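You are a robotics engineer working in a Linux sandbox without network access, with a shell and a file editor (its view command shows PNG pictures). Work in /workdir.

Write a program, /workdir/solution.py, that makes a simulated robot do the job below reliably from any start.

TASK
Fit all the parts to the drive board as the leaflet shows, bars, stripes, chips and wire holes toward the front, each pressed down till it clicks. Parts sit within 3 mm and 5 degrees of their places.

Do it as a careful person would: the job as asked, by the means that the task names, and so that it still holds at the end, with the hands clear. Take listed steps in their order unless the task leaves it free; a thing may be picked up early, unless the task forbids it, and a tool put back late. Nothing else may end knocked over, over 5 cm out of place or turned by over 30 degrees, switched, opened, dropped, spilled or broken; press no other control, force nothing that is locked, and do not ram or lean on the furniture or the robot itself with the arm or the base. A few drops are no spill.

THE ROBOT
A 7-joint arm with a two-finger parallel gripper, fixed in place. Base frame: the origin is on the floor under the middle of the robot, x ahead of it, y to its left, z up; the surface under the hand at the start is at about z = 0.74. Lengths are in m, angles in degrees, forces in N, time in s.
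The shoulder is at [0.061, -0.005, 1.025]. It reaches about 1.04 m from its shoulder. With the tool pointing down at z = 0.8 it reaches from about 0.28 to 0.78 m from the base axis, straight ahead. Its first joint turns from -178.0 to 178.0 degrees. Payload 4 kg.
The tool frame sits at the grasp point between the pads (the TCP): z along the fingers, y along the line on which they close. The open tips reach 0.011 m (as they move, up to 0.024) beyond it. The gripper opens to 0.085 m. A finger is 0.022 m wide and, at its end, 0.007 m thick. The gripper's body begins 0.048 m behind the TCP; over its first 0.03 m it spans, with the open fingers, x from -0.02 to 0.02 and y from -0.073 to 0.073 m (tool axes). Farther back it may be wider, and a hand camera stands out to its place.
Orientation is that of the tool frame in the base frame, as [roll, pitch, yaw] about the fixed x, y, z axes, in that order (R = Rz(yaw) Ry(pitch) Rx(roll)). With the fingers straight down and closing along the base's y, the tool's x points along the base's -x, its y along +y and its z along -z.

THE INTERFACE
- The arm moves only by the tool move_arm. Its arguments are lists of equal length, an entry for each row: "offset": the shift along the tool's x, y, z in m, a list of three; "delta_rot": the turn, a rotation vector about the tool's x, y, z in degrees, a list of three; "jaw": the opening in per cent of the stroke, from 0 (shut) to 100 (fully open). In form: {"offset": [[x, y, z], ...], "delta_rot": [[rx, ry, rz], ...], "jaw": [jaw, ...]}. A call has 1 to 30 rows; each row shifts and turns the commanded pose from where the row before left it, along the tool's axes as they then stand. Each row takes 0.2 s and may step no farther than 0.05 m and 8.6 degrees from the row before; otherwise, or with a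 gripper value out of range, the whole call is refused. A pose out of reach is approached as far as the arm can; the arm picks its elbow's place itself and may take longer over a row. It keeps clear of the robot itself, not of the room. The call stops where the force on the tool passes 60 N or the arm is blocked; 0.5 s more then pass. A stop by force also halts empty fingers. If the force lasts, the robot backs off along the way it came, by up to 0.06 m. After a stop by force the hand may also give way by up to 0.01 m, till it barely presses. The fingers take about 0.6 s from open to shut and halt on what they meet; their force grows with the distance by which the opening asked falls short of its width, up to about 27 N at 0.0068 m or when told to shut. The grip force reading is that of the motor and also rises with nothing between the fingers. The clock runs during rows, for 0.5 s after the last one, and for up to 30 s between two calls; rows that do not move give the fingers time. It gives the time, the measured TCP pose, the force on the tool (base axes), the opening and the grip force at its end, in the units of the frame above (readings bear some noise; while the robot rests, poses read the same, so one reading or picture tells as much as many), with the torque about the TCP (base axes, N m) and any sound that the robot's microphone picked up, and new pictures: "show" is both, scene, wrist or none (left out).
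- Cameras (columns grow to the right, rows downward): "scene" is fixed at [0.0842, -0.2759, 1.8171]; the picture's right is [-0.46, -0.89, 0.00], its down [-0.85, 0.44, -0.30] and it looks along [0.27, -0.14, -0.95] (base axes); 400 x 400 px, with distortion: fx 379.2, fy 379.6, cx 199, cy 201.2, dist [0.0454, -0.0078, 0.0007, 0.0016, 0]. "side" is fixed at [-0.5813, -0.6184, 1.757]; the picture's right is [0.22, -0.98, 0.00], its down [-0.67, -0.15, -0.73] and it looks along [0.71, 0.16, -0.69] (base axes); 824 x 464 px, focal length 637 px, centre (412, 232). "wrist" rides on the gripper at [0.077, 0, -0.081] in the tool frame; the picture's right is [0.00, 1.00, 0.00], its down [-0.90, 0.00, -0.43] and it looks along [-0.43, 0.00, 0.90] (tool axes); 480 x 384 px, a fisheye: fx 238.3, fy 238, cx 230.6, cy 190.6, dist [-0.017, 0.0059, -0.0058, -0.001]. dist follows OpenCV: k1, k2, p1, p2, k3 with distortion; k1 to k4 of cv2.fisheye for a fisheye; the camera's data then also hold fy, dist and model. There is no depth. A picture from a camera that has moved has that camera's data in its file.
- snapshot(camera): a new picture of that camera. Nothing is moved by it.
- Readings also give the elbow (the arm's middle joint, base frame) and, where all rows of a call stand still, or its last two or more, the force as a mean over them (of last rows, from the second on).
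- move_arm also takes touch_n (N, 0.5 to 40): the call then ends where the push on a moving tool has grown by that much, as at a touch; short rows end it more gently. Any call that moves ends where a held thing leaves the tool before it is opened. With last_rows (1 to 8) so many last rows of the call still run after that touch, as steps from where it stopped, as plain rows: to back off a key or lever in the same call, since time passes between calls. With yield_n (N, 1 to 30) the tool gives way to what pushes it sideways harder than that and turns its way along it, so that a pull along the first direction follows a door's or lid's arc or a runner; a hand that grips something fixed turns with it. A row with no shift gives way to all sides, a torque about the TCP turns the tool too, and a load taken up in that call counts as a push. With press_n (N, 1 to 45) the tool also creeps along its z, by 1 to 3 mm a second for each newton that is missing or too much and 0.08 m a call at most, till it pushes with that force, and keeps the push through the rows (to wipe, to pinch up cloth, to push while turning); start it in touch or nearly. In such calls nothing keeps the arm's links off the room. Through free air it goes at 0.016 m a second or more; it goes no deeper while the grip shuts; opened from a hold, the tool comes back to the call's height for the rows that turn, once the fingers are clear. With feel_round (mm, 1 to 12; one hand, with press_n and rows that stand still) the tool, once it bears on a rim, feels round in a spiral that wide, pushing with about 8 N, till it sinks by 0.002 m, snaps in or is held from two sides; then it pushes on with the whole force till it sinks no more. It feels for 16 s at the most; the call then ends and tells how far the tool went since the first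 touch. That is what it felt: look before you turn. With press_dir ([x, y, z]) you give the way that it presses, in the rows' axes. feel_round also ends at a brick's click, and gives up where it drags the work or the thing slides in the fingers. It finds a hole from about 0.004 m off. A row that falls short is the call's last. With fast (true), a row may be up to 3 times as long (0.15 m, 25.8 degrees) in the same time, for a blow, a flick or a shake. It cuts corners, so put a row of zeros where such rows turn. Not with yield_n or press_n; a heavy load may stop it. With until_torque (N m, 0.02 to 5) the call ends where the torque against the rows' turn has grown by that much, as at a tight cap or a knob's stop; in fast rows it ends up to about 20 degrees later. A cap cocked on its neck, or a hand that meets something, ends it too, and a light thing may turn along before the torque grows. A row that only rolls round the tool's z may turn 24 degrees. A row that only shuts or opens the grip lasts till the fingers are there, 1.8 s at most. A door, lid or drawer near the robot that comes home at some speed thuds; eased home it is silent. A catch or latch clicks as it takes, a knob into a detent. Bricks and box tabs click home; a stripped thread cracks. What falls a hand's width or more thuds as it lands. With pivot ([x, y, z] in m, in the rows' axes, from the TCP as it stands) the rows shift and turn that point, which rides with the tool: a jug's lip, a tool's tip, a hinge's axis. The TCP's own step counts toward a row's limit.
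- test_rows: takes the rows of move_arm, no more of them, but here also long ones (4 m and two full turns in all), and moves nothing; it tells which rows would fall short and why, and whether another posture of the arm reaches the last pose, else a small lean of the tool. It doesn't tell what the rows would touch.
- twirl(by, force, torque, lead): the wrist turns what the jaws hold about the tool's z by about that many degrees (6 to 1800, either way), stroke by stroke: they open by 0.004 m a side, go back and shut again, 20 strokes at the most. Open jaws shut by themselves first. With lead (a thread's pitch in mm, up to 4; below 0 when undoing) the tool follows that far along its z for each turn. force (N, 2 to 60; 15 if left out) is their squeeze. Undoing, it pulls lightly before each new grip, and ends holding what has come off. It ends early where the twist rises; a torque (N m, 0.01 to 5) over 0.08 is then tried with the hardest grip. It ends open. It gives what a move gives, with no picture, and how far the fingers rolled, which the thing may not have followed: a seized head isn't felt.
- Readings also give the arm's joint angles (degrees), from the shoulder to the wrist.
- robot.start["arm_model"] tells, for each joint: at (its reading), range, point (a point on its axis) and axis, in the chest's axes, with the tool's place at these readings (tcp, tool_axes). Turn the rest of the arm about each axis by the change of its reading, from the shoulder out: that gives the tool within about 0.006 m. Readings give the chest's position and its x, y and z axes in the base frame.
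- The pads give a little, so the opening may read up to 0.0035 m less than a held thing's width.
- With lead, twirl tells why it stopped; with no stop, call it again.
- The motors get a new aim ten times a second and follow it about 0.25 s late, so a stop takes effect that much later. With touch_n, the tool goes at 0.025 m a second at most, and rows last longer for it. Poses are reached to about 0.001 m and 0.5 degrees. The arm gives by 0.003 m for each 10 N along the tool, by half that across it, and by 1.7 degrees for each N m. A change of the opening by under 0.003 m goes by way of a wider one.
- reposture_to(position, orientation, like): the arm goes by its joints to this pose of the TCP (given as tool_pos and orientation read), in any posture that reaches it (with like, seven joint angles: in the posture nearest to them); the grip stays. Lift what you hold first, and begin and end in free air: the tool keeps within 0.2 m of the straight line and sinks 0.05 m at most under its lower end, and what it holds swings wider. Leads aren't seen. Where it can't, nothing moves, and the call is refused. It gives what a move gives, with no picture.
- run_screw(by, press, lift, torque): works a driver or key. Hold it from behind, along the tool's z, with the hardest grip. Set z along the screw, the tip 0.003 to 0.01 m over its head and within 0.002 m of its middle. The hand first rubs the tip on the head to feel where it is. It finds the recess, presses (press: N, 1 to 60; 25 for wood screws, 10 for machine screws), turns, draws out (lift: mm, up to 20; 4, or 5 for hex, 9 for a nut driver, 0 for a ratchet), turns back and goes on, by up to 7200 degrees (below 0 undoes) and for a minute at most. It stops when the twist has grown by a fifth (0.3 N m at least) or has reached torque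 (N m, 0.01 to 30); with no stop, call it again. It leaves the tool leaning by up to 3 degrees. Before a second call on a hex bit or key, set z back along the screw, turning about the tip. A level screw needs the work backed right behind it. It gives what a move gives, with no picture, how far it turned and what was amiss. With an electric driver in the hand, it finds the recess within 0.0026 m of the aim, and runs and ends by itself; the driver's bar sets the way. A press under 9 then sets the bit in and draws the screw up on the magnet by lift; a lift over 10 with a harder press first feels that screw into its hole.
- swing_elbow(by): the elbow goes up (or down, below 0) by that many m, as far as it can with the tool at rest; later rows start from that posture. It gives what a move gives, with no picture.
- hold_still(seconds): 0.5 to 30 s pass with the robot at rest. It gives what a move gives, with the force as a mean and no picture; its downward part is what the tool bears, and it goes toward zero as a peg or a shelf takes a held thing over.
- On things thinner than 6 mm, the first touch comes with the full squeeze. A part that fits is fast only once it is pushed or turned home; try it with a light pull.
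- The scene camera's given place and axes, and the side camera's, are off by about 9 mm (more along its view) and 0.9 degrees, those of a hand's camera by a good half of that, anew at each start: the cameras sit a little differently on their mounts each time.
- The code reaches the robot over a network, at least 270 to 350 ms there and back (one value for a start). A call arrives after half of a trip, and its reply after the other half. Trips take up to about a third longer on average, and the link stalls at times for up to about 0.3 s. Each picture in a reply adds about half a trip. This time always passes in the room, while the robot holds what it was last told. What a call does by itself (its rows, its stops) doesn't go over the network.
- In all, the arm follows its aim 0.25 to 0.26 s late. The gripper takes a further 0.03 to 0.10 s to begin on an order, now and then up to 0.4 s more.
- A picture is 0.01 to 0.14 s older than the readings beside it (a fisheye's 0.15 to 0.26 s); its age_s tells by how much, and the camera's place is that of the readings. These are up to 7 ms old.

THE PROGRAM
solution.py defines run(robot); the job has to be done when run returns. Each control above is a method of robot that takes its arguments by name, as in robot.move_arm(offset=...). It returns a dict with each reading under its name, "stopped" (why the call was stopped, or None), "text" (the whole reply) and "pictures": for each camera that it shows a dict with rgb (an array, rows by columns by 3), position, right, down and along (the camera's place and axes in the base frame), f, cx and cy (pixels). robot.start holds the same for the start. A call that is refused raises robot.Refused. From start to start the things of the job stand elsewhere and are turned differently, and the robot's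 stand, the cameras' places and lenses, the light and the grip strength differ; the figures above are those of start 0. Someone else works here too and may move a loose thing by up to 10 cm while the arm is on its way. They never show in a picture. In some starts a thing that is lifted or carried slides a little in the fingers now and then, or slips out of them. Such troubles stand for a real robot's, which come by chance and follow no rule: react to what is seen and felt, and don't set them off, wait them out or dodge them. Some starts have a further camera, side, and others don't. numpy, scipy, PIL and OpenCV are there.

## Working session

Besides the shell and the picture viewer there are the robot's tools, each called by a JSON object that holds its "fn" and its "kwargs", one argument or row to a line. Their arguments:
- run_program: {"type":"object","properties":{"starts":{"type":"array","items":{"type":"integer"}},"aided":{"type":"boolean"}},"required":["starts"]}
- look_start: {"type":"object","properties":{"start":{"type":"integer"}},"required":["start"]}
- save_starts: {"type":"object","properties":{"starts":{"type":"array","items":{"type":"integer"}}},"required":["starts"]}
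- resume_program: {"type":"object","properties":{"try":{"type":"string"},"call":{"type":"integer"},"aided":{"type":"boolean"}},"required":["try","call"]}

Start 0 reads:
t: 0.0
tool_pos: [0.4429, -0.1299, 1.0461]
orientation: [-180.0, 0.0, 180.0]
force: [-0.5, -0.1, 0.4]
wrist_torque: [0.02, -0.03, 0.0]
grip_width: 0.0852
gripper_force: 0.1
joint angles: [6.2, 14.6, 32.7, 91.5, -8.1, 76.3, -152.4]
elbow: [0.1675, 0.0037, 1.4304]
chest position: [0.0, -0.0, 1.0247]
chest axes: [[1.0, -0.0002, 0.0], [0.0002, 1.0, 0.0], [0.0, 0.0, 1.0]]
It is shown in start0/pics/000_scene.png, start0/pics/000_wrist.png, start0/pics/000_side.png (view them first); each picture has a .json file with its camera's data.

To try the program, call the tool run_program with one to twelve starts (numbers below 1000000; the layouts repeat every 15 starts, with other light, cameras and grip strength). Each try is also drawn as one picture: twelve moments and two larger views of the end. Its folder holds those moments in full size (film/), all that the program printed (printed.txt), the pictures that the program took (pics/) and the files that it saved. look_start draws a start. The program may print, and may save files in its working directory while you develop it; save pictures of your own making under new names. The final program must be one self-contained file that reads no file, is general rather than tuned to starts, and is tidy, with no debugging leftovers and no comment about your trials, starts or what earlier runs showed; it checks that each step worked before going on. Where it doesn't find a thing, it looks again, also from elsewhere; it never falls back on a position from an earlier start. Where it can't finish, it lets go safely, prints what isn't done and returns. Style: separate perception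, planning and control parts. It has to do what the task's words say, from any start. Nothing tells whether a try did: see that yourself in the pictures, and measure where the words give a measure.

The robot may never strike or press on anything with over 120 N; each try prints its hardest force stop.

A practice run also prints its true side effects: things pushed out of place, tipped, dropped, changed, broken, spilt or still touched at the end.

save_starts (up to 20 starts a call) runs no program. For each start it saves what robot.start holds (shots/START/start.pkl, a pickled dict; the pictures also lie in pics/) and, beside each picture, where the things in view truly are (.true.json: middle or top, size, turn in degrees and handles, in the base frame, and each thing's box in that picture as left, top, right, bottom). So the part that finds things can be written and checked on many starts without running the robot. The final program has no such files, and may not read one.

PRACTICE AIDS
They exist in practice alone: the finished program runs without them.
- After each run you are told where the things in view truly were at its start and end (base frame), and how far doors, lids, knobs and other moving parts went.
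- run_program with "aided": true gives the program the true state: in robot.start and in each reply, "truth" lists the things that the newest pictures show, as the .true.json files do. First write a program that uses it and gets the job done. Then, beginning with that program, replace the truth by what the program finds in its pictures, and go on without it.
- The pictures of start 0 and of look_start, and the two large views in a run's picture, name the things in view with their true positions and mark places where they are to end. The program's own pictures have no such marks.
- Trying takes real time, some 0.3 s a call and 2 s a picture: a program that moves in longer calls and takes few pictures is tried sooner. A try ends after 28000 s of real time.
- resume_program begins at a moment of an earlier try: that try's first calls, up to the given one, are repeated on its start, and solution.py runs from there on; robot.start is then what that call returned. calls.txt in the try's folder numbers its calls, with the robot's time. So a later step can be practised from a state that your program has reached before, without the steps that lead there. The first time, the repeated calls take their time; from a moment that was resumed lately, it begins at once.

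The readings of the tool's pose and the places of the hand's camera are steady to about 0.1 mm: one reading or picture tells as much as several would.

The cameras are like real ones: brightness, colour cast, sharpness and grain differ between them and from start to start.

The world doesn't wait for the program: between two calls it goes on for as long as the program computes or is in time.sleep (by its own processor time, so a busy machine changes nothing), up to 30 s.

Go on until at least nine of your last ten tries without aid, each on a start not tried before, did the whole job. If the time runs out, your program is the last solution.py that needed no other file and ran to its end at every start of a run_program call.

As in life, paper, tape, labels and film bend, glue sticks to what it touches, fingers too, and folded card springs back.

```bash
cd /workdir; ls -laR . | head -50; cat start0/pics/*.json
```

```text
.:
total 16
drwxr-xr-x  4 agent agent 4096 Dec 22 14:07 .
drwxr-xr-x 22 root  root  4096 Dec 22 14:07 ..
drwxr-xr-x  2 agent agent 4096 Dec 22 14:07 pics
drwxr-xr-x  3 agent agent 4096 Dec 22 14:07 start0

./pics:
total 8
drwxr-xr-x 2 agent agent 4096 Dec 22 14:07 .
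drwxr-xr-x 4 agent agent 4096 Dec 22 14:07 ..

./start0:
total 12
drwxr-xr-x 3 agent agent 4096 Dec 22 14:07 .
drwxr-xr-x 4 agent agent 4096 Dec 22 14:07 ..
drwxr-xr-x 2 agent agent 4096 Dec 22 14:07 pics

./start0/pics:
total 1032
drwxr-xr-x 2 agent agent   4096 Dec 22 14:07 .
drwxr-xr-x 3 agent agent   4096 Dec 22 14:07 ..
-rw-r--r-- 1 agent agent    276 Jan  1  1970 000_scene.json
-rw-r--r-- 1 agent agent 235249 Jan  1  1970 000_scene.png
-rw-r--r-- 1 agent agent    199 Jan  1  1970 000_side.json
-rw-r--r-- 1 agent agent 509920 Jan  1  1970 000_side.png
-rw-r--r-- 1 agent agent    273 Jan  1  1970 000_wrist.json
-rw-r--r-- 1 agent agent 283243 Jan  1  1970 000_wrist.png
{"position": [0.0842, -0.2759, 1.8171], "right": [-0.462, -0.8869, 0.0], "down": [-0.8456, 0.4404, -0.3017], "along": [0.2676, -0.1394, -0.9534], "f": 379.2, "cx": 199.0, "cy": 201.2, "fy": 379.6, "dist": [0.0454, -0.0078, 0.0007, 0.0016, 0], "model": "radial", "age_s": 0.06}{"position": [-0.5813, -0.6184, 1.757], "right": [0.2205, -0.9754, 0.0], "down": [-0.6692, -0.1513, -0.7275], "along": [0.7096, 0.1604, -0.6861], "f": 637.4, "cx": 412.0, "cy": 232.0, "age_s": 0.104}{"position": [0.3651, -0.1297, 1.1276], "right": [0.0006, 1.0, -0.0004], "down": [0.9029, -0.0004, 0.4299], "along": [0.4299, -0.0006, -0.9029], "f": 238.3, "cx": 230.6, "cy": 190.6, "fy": 238.0, "dist": [-0.017, 0.0059, -0.0058, -0.001], "model": "fisheye", "age_s": 0.21}
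```

View /workdir/start0/pics/000_scene.png

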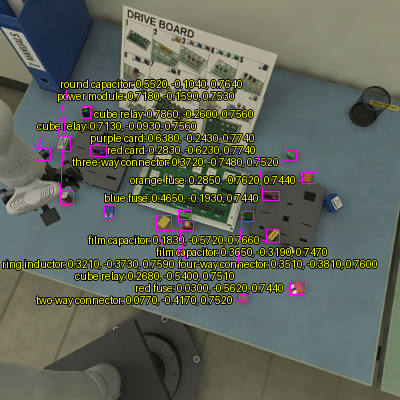

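View /workdir/start0/pics/000_wrist.png

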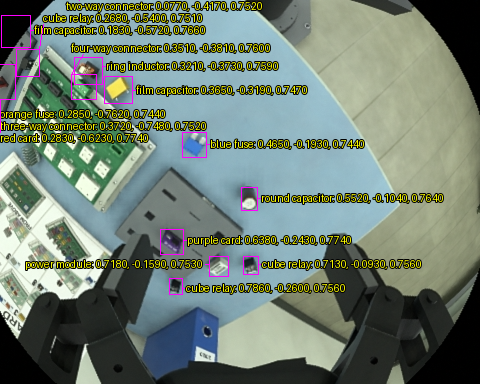

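View /workdir/start0/pics/000_side.png

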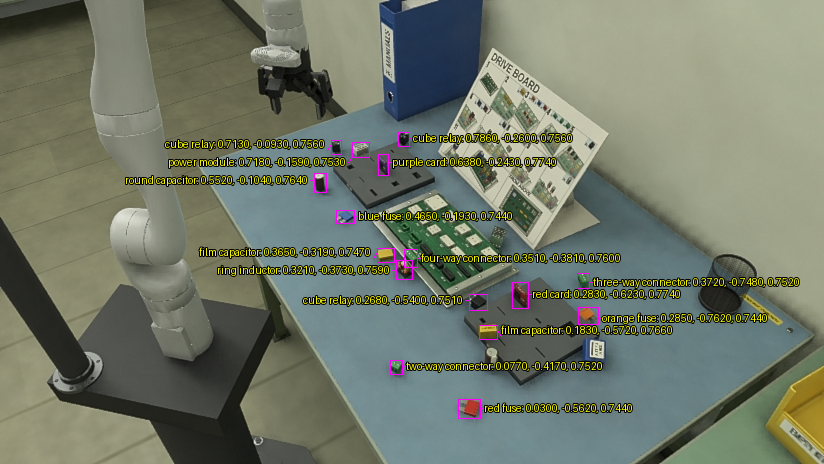

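{"fn": "save_starts", "kwargs": {
  "starts": [0,1,2,3,4,5,6,7,8,9,10,11,12,13,14]
}}

```text
shots/0: start.pkl, pics/000_scene.true.json, pics/000_wrist.true.json, pics/000_side.true.json
shots/1: start.pkl, pics/000_scene.true.json, pics/000_wrist.true.json, pics/000_side.true.json
shots/2: start.pkl, pics/000_scene.true.json, pics/000_wrist.true.json, pics/000_side.true.json
shots/3: start.pkl, pics/000_scene.true.json, pics/000_wrist.true.json, pics/000_side.true.json
shots/4: start.pkl, pics/000_scene.true.json, pics/000_wrist.true.json, pics/000_side.true.json
shots/5: start.pkl, pics/000_scene.true.json, pics/000_wrist.true.json, pics/000_side.true.json
shots/6: start.pkl, pics/000_scene.true.json, pics/000_wrist.true.json, pics/000_side.true.json
shots/7: start.pkl, pics/000_scene.true.json, pics/000_wrist.true.json, pics/000_side.true.json
shots/8: start.pkl, pics/000_scene.true.json, pics/000_wrist.true.json, pics/000_side.true.json
shots/9: start.pkl, pics/000_scene.true.json, pics/000_wrist.true.json, pics/000_side.true.json
shots/10: start.pkl, pics/000_scene.true.json, pics/000_wrist.true.json, pics/000_side.true.json
shots/11: start.pkl, pics/000_scene.true.json, pics/000_wrist.true.json, pics/000_side.true.json
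shots/12: start.pkl, pics/000_scene.true.json, pics/000_wrist.true.json, pics/000_side.true.json
shots/13: start.pkl, pics/000_scene.true.json, pics/000_wrist.true.json, pics/000_side.true.json
shots/14: start.pkl, pics/000_scene.true.json, pics/000_wrist.true.json, pics/000_side.true.json
```

```bash
cd /workdir; nproc; free -g; python3 -V; python3 -c "
import cv2,numpy,scipy,PIL;print(cv2.__version__,numpy.__version__,scipy.__version__,PIL.__version__)"; pip list 2>/dev/null | head -60; which gcc g++ cc
```

```text
2
               total        used        free      shared  buff/cache   available
Mem:               3           0           3           0           0           3
Swap:              0           0           0
Python 3.13.15
4.12.0 2.3.5 1.16.1 12.3.0which: no gcc in (/usr/local/sbin:/usr/local/bin:/usr/sbin:/usr/bin:/sbin:/bin)
which: no g++ in (/usr/local/sbin:/usr/local/bin:/usr/sbin:/usr/bin:/sbin:/bin)
which: no cc in (/usr/local/sbin:/usr/local/bin:/usr/sbin:/usr/bin:/sbin:/bin)
```

```bash
cd /workdir; ls shots/0 shots/0/pics; python3 -c "
import json
for c in ['scene','side','wrist']:
    d=json.load(open(f'shots/0/pics/000_{c}.true.json'))
    print(c, type(d))
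    for t in (d if isinstance(d,list) else d.items()): print(t)
"; python3 -c "
import pickle
d=pickle.load(open('shots/0/start.pkl','rb'))
for k,v in d.items():
    if k!='pictures': print(k,':',v)
for k,v in d['pictures'].items(): print(k,{a:(b if a!='rgb' else b.shape) for a,b in v.items()})
"
```

```text
shots/0:
pics
start.pkl

shots/0/pics:
000_scene.json
000_scene.png
000_scene.true.json
000_side.json
000_side.png
000_side.true.json
000_wrist.json
000_wrist.png
000_wrist.true.json
scene <class 'dict'>
('time_s', 0.0)
('things', [{'name': 'film capacitor', 'centre': [0.183, -0.572, 0.766], 'size': [0.032, 0.015, 0.031], 'yaw': -72.0, 'tilt': 0, 'foot_top_z': [0.751, 0.782], 'box': [266, 229, 279, 242]}, {'name': 'film capacitor', 'centre': [0.365, -0.319, 0.747], 'size': [0.032, 0.015, 0.031], 'yaw': -63.0, 'tilt': 90, 'foot_top_z': [0.74, 0.755], 'box': [156, 215, 171, 230]}, {'name': 'red fuse', 'centre': [0.03, -0.562, 0.744], 'size': [0.029, 0.009, 0.033], 'yaw': -8.0, 'tilt': 88, 'foot_top_z': [0.739, 0.749], 'box': [290, 281, 305, 294]}, {'name': 'blue fuse', 'centre': [0.465, -0.193, 0.744], 'size': [0.029, 0.009, 0.033], 'yaw': 56.0, 'tilt': 88, 'foot_top_z': [0.739, 0.749], 'box': [104, 205, 115, 217]}, {'name': 'orange fuse', 'centre': [0.285, -0.762, 0.744], 'size': [0.029, 0.009, 0.033], 'yaw': 136.0, 'tilt': 88, 'foot_top_z': [0.739, 0.749], 'box': [302, 172, 315, 183]}, {'name': 'three-way connector', 'centre': [0.372, -0.748, 0.752], 'size': [0.025, 0.015, 0.025], 'yaw': -157.0, 'tilt': 0, 'foot_top_z': [0.74, 0.765], 'box': [285, 150, 296, 160]}, {'name': 'two-way connector', 'centre': [0.077, -0.417, 0.752], 'size': [0.017, 0.015, 0.025], 'yaw': -108.0, 'tilt': 0, 'foot_top_z': [0.74, 0.765], 'box': [239, 294, 247, 300]}, {'name': 'four-way connector',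 'centre': [0.351, -0.381, 0.76], 'size': [0.032, 0.015, 0.025], 'yaw': -135.0, 'tilt': 0, 'foot_top_z': [0.748, 0.773], 'box': [178, 210, 191, 219]}, {'name': 'cube relay', 'centre': [0.713, -0.093, 0.756], 'size': [0.022, 0.022, 0.031], 'yaw': 113.0, 'tilt': 0, 'foot_top_z': [0.74, 0.771], 'box': [37, 148, 50, 160]}, {'name': 'cube relay', 'centre': [0.268, -0.54, 0.751], 'size': [0.022, 0.022, 0.031], 'yaw': -34.0, 'tilt': 90, 'foot_top_z': [0.74, 0.762], 'box': [241, 211, 253, 221]}, {'name': 'cube relay', 'centre': [0.786, -0.26, 0.756], 'size': [0.022, 0.022, 0.031], 'yaw': 73.0, 'tilt': 0, 'foot_top_z': [0.74, 0.771], 'box': [81, 106, 90, 118]}, {'name': 'red card', 'centre': [0.283, -0.623, 0.774], 'size': [0.04, 0.007, 0.047], 'yaw': -135.0, 'tilt': 0, 'foot_top_z': [0.751, 0.798], 'box': [262, 191, 279, 200]}, {'name': 'purple card', 'centre': [0.638, -0.243, 0.774], 'size': [0.04, 0.007, 0.047], 'yaw': -135.0, 'tilt': 0, 'foot_top_z': [0.751, 0.798], 'box': [90, 145, 106, 156]}, {'name': 'ring inductor', 'centre': [0.321, -0.373, 0.759], 'size': [0.032, 0.02, 0.039], 'yaw': 50.0, 'tilt': 0, 'foot_top_z': [0.74, 0.779], 'box': [181, 221, 193, 230]}, {'name': 'power module', 'centre': [0.718, -0.159, 0.753], 'size': [0.036, 0.024, 0.025], 'yaw': -44.0, 'tilt': 0, 'foot_top_z': [0.74, 0.765], 'box': [57, 136, 70, 151]}, {'name': 'round capacitor', 'centre': [0.552, -0.104, 0.764], 'size': [0.025, 0.025, 0.047], 'yaw': 15.0, 'tilt': 0, 'foot_top_z': [0.74, 0.787], 'box': [60, 191, 73, 204]}])
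side <class 'dict'>
('time_s', 0.0)
('things', [{'name': 'film capacitor', 'centre': [0.183, -0.572, 0.766], 'size': [0.032, 0.015, 0.031], 'yaw': -72.0, 'tilt': 0, 'foot_top_z': [0.751, 0.782], 'box': [479, 325, 497, 339]}, {'name': 'film capacitor', 'centre': [0.365, -0.319, 0.747], 'size': [0.032, 0.015, 0.031], 'yaw': -63.0, 'tilt': 90, 'foot_top_z': [0.74, 0.755], 'box': [377, 248, 394, 262]}, {'name': 'red fuse', 'centre': [0.03, -0.562, 0.744], 'size': [0.029, 0.009, 0.033], 'yaw': -8.0, 'tilt': 88, 'foot_top_z': [0.739, 0.749], 'box': [458, 399, 480, 418]}, {'name': 'blue fuse', 'centre': [0.465, -0.193, 0.744], 'size': [0.029, 0.009, 0.033], 'yaw': 56.0, 'tilt': 88, 'foot_top_z': [0.739, 0.749], 'box': [336, 210, 354, 223]}, {'name': 'orange fuse', 'centre': [0.285, -0.762, 0.744], 'size': [0.029, 0.009, 0.033], 'yaw': 136.0, 'tilt': 88, 'foot_top_z': [0.739, 0.749], 'box': [578, 307, 598, 324]}, {'name': 'three-way connector', 'centre': [0.372, -0.748, 0.752], 'size': [0.025, 0.015, 0.025], 'yaw': -157.0, 'tilt': 0, 'foot_top_z': [0.74, 0.765], 'box': [577, 273, 589, 288]}, {'name': 'two-way connector', 'centre': [0.077, -0.417, 0.752], 'size': [0.017, 0.015, 0.025], 'yaw': -108.0, 'tilt': 0, 'foot_top_z': [0.74, 0.765], 'box': [390, 360, 402, 374]}, {'name': 'four-way connector', 'centre': [0.351, -0.381, 0.76], 'size': [0.032, 0.015, 0.025], 'yaw': -135.0, 'tilt': 0, 'foot_top_z': [0.748, 0.773], 'box': [404, 249, 417, 267]}, {'name': 'cube relay', 'centre': [0.713, -0.093, 0.756], 'size': [0.022, 0.022, 0.031], 'yaw': 113.0, 'tilt': 0, 'foot_top_z': [0.74, 0.771], 'box': [331, 140, 341, 154]}, {'name': 'cube relay', 'centre': [0.268, -0.54, 0.751], 'size': [0.022, 0.022, 0.031], 'yaw': -34.0, 'tilt': 90, 'foot_top_z': [0.74, 0.762], 'box': [469, 294, 487, 310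]}, {'name': 'cube relay', 'centre': [0.786, -0.26, 0.756], 'size': [0.022, 0.022, 0.031], 'yaw': 73.0, 'tilt': 0, 'foot_top_z': [0.74, 0.771], 'box': [398, 132, 409, 146]}, {'name': 'red card', 'centre': [0.283, -0.623, 0.774], 'size': [0.04, 0.007, 0.047], 'yaw': -135.0, 'tilt': 0, 'foot_top_z': [0.751, 0.798], 'box': [512, 282, 528, 308]}, {'name': 'purple card', 'centre': [0.638, -0.243, 0.774], 'size': [0.04, 0.007, 0.047], 'yaw': -135.0, 'tilt': 0, 'foot_top_z': [0.751, 0.798], 'box': [378, 154, 388, 175]}, {'name': 'ring inductor', 'centre': [0.321, -0.373, 0.759], 'size': [0.032, 0.02, 0.039], 'yaw': 50.0, 'tilt': 0, 'foot_top_z': [0.74, 0.779], 'box': [396, 260, 412, 279]}, {'name': 'power module', 'centre': [0.718, -0.159, 0.753], 'size': [0.036, 0.024, 0.025], 'yaw': -44.0, 'tilt': 0, 'foot_top_z': [0.74, 0.765], 'box': [352, 142, 369, 157]}, {'name': 'round capacitor', 'centre': [0.552, -0.104, 0.764], 'size': [0.025, 0.025, 0.047], 'yaw': 15.0, 'tilt': 0, 'foot_top_z': [0.74, 0.787], 'box': [314, 173, 326, 192]}])
wrist <class 'dict'>
('time_s', 0.0)
('things', [{'name': 'film capacitor', 'centre': [0.183, -0.572, 0.766], 'size': [0.032, 0.015, 0.031], 'yaw': -72.0, 'tilt': 0, 'foot_top_z': [0.751, 0.782], 'box': [1, 15, 30, 47]}, {'name': 'film capacitor', 'centre': [0.365, -0.319, 0.747], 'size': [0.032, 0.015, 0.031], 'yaw': -63.0, 'tilt': 90, 'foot_top_z': [0.74, 0.755], 'box': [104, 76, 132, 103]}, {'name': 'red fuse', 'centre': [0.03, -0.562, 0.744], 'size': [0.029, 0.009, 0.033], 'yaw': -8.0, 'tilt': 88, 'foot_top_z': [0.739, 0.749]}, {'name': 'blue fuse', 'centre': [0.465, -0.193, 0.744], 'size': [0.029, 0.009, 0.033], 'yaw': 56.0, 'tilt': 88, 'foot_top_z': [0.739, 0.749], 'box': [182, 132, 206, 157]}, {'name': 'orange fuse', 'centre': [0.285, -0.762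, 0.744], 'size': [0.029, 0.009, 0.033], 'yaw': 136.0, 'tilt': 88, 'foot_top_z': [0.739, 0.749], 'box': [-23, 85, -11, 107]}, {'name': 'three-way connector', 'centre': [0.372, -0.748, 0.752], 'size': [0.025, 0.015, 0.025], 'yaw': -157.0, 'tilt': 0, 'foot_top_z': [0.74, 0.765], 'box': [-21, 119, -8, 135]}, {'name': 'two-way connector', 'centre': [0.077, -0.417, 0.752], 'size': [0.017, 0.015, 0.025], 'yaw': -108.0, 'tilt': 0, 'foot_top_z': [0.74, 0.765], 'box': [66, -45, 92, -26]}, {'name': 'four-way connector', 'centre': [0.351, -0.381, 0.76], 'size': [0.032, 0.015, 0.025], 'yaw': -135.0, 'tilt': 0, 'foot_top_z': [0.748, 0.773], 'box': [71, 74, 96, 99]}, {'name': 'cube relay', 'centre': [0.713, -0.093, 0.756], 'size': [0.022, 0.022, 0.031], 'yaw': 113.0, 'tilt': 0, 'foot_top_z': [0.74, 0.771], 'box': [243, 256, 258, 274]}, {'name': 'cube relay', 'centre': [0.268, -0.54, 0.751], 'size': [0.022, 0.022, 0.031], 'yaw': -34.0, 'tilt': 90, 'foot_top_z': [0.74, 0.762], 'box': [16, 49, 39, 76]}, {'name': 'cube relay', 'centre': [0.786, -0.26, 0.756], 'size': [0.022, 0.022, 0.031], 'yaw': 73.0, 'tilt': 0, 'foot_top_z': [0.74, 0.771], 'box': [169, 278, 182, 294]}, {'name': 'red card', 'centre': [0.283, -0.623, 0.774], 'size': [0.04, 0.007, 0.047], 'yaw': -135.0, 'tilt': 0, 'foot_top_z': [0.751, 0.798], 'box': [-16, 64, 15, 99]}, {'name': 'purple card', 'centre': [0.638, -0.243, 0.774], 'size': [0.04, 0.007, 0.047], 'yaw': -135.0, 'tilt': 0, 'foot_top_z': [0.751, 0.798], 'box': [160, 229, 183, 254]}, {'name': 'ring inductor', 'centre': [0.321, -0.373, 0.759], 'size': [0.032, 0.02, 0.039], 'yaw': 50.0, 'tilt': 0, 'foot_top_z': [0.74, 0.779], 'box': [74, 57, 102, 84]}, {'name': 'power module', 'centre': [0.718, -0.159, 0.753], 'size': [0.036, 0.024, 0.025], 'yaw': -44.0, 'tilt': 0, 'foot_top_z':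 [0.74, 0.765], 'box': [209, 256, 228, 276]}, {'name': 'round capacitor', 'centre': [0.552, -0.104, 0.764], 'size': [0.025, 0.025, 0.047], 'yaw': 15.0, 'tilt': 0, 'foot_top_z': [0.74, 0.787], 'box': [241, 187, 257, 210]}])
stopped : None
text : t: 0.0
tool_pos: [0.4429, -0.1299, 1.0461]
orientation: [-180.0, 0.0, 180.0]
force: [-0.5, -0.1, 0.4]
wrist_torque: [0.02, -0.03, 0.0]
grip_width: 0.0852
gripper_force: 0.1
joint angles: [6.2, 14.6, 32.7, 91.5, -8.1, 76.3, -152.4]
elbow: [0.1675, 0.0037, 1.4304]
chest position: [0.0, -0.0, 1.0247]
chest axes: [[1.0, -0.0002, 0.0], [0.0002, 1.0, 0.0], [0.0, 0.0, 1.0]]
t : 0.0
tool_pos : [0.4429, -0.1299, 1.0461]
orientation : [-180.0, 0.0, 180.0]
force : [-0.5, -0.1, 0.4]
wrist_torque : [0.02, -0.03, 0.0]
grip_width : 0.0852
gripper_force : 0.1
joint angles : [6.2, 14.6, 32.7, 91.5, -8.1, 76.3, -152.4]
elbow : [0.1675, 0.0037, 1.4304]
chest position : [0.0, -0.0, 1.0247]
chest axes : [[1.0, -0.0002, 0.0], [0.0002, 1.0, 0.0], [0.0, 0.0, 1.0]]
arm_model : {'at': [6.23, 14.59, 32.74, 91.53, -8.06, 76.26, -152.41], 'range': [[-175.0, 175.0], [-126.0, 126.0], [-175.0, 175.0], [2.0, 145.0], [-175.0, 175.0], [-117.0, 117.0], [-175.0, 175.0]], 'point': [[0.06, 0.0, -0.1284], [0.0606, -0.0053, 0.0], [0.1139, -0.0059, 0.2036], [0.1694, 0.0055, 0.4063], [0.3515, -0.0826, 0.3559], [0.4428, -0.1301, 0.3307], [0.4429, -0.1299, 0.1633]], 'axis': [[0.0, 0.0, 1.0], [-0.1085, 0.9941, 0.0], [-0.2504, -0.0273, -0.9678], [0.4291, 0.8929, -0.1362], [-0.8609, 0.4499, 0.2377], [0.4632, 0.8863, -0.0001], [0.0001, 0.0, 1.0]], 'slides': [False, False, False, False, False, False, False], 'tcp': [0.4428, -0.1299, 0.0212], 'tool_axes': [[-1.0, 0.0001, 0.0001], [0.0001, 1.0, 0.0], [-0.0001, 0.0, -1.0]]}
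scene {'position': array([ 0.0842, -0.2759,  1.8171]), 'right': array([-0.462 , -0.8869,  0.    ]), 'down': array([-0.8456,  0.4404, -0.3017]), 'along': array([ 0.2676, -0.1394, -0.9534]), 'f': 379.2, 'cx': 199.0, 'cy': 201.2, 'fy': 379.6, 'dist': array([ 0.0454, -0.0078,  0.0007,  0.0016,  0.    ]), 'model': 'radial', 'age_s': 0.06, 'rgb': (400, 400, 3)}
wrist {'position': array([ 0.3651, -0.1297,  1.1276]), 'right': array([ 6.e-04,  1.e+00, -4.e-04]), 'down': array([ 9.029e-01, -4.000e-04,  4.299e-01]), 'along': array([ 4.299e-01, -6.000e-04, -9.029e-01]), 'f': 238.3, 'cx': 230.6, 'cy': 190.6, 'fy': 238.0, 'dist': array([-0.017 ,  0.0059, -0.0058, -0.001 ]), 'model': 'fisheye', 'age_s': 0.21, 'rgb': (384, 480, 3)}
side {'position': array([-0.5813, -0.6184,  1.757 ]), 'right': array([ 0.2205, -0.9754,  0.    ]), 'down': array([-0.6692, -0.1513, -0.7275]), 'along': array([ 0.7096,  0.1604, -0.6861]), 'f': 637.4, 'cx': 412.0, 'cy': 232.0, 'age_s': 0.104, 'rgb': (464, 824, 3)}
```

```bash
cd /workdir; mkdir -p v; python3 -c "
import cv2
for s in [0]:
  for c,k in [('scene',3),('side',2),('wrist',3)]:
    im=cv2.imread(f'shots/{s}/pics/000_{c}.png')
    cv2.imwrite(f'v/{s}_{c}.png',cv2.resize(im,None,fx=k,fy=k,interpolation=cv2.INTER_CUBIC))
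import numpy as np
ims=[cv2.imread(f'shots/{s}/pics/000_scene.png') for s in range(15)]
cv2.imwrite('v/allscene.png',np.vstack([np.hstack(ims[i*5:i*5+5]) for i in range(3)]))
ims=[cv2.imread(f'shots/{s}/pics/000_wrist.png') for s in range(15)]+[np.zeros((384,480,3),np.uint8)]
cv2.imwrite('v/allwrist.png',np.vstack([np.hstack(ims[i*4:i*4+4]) for i in range(4)]))
"
```

```text
(no output)
```

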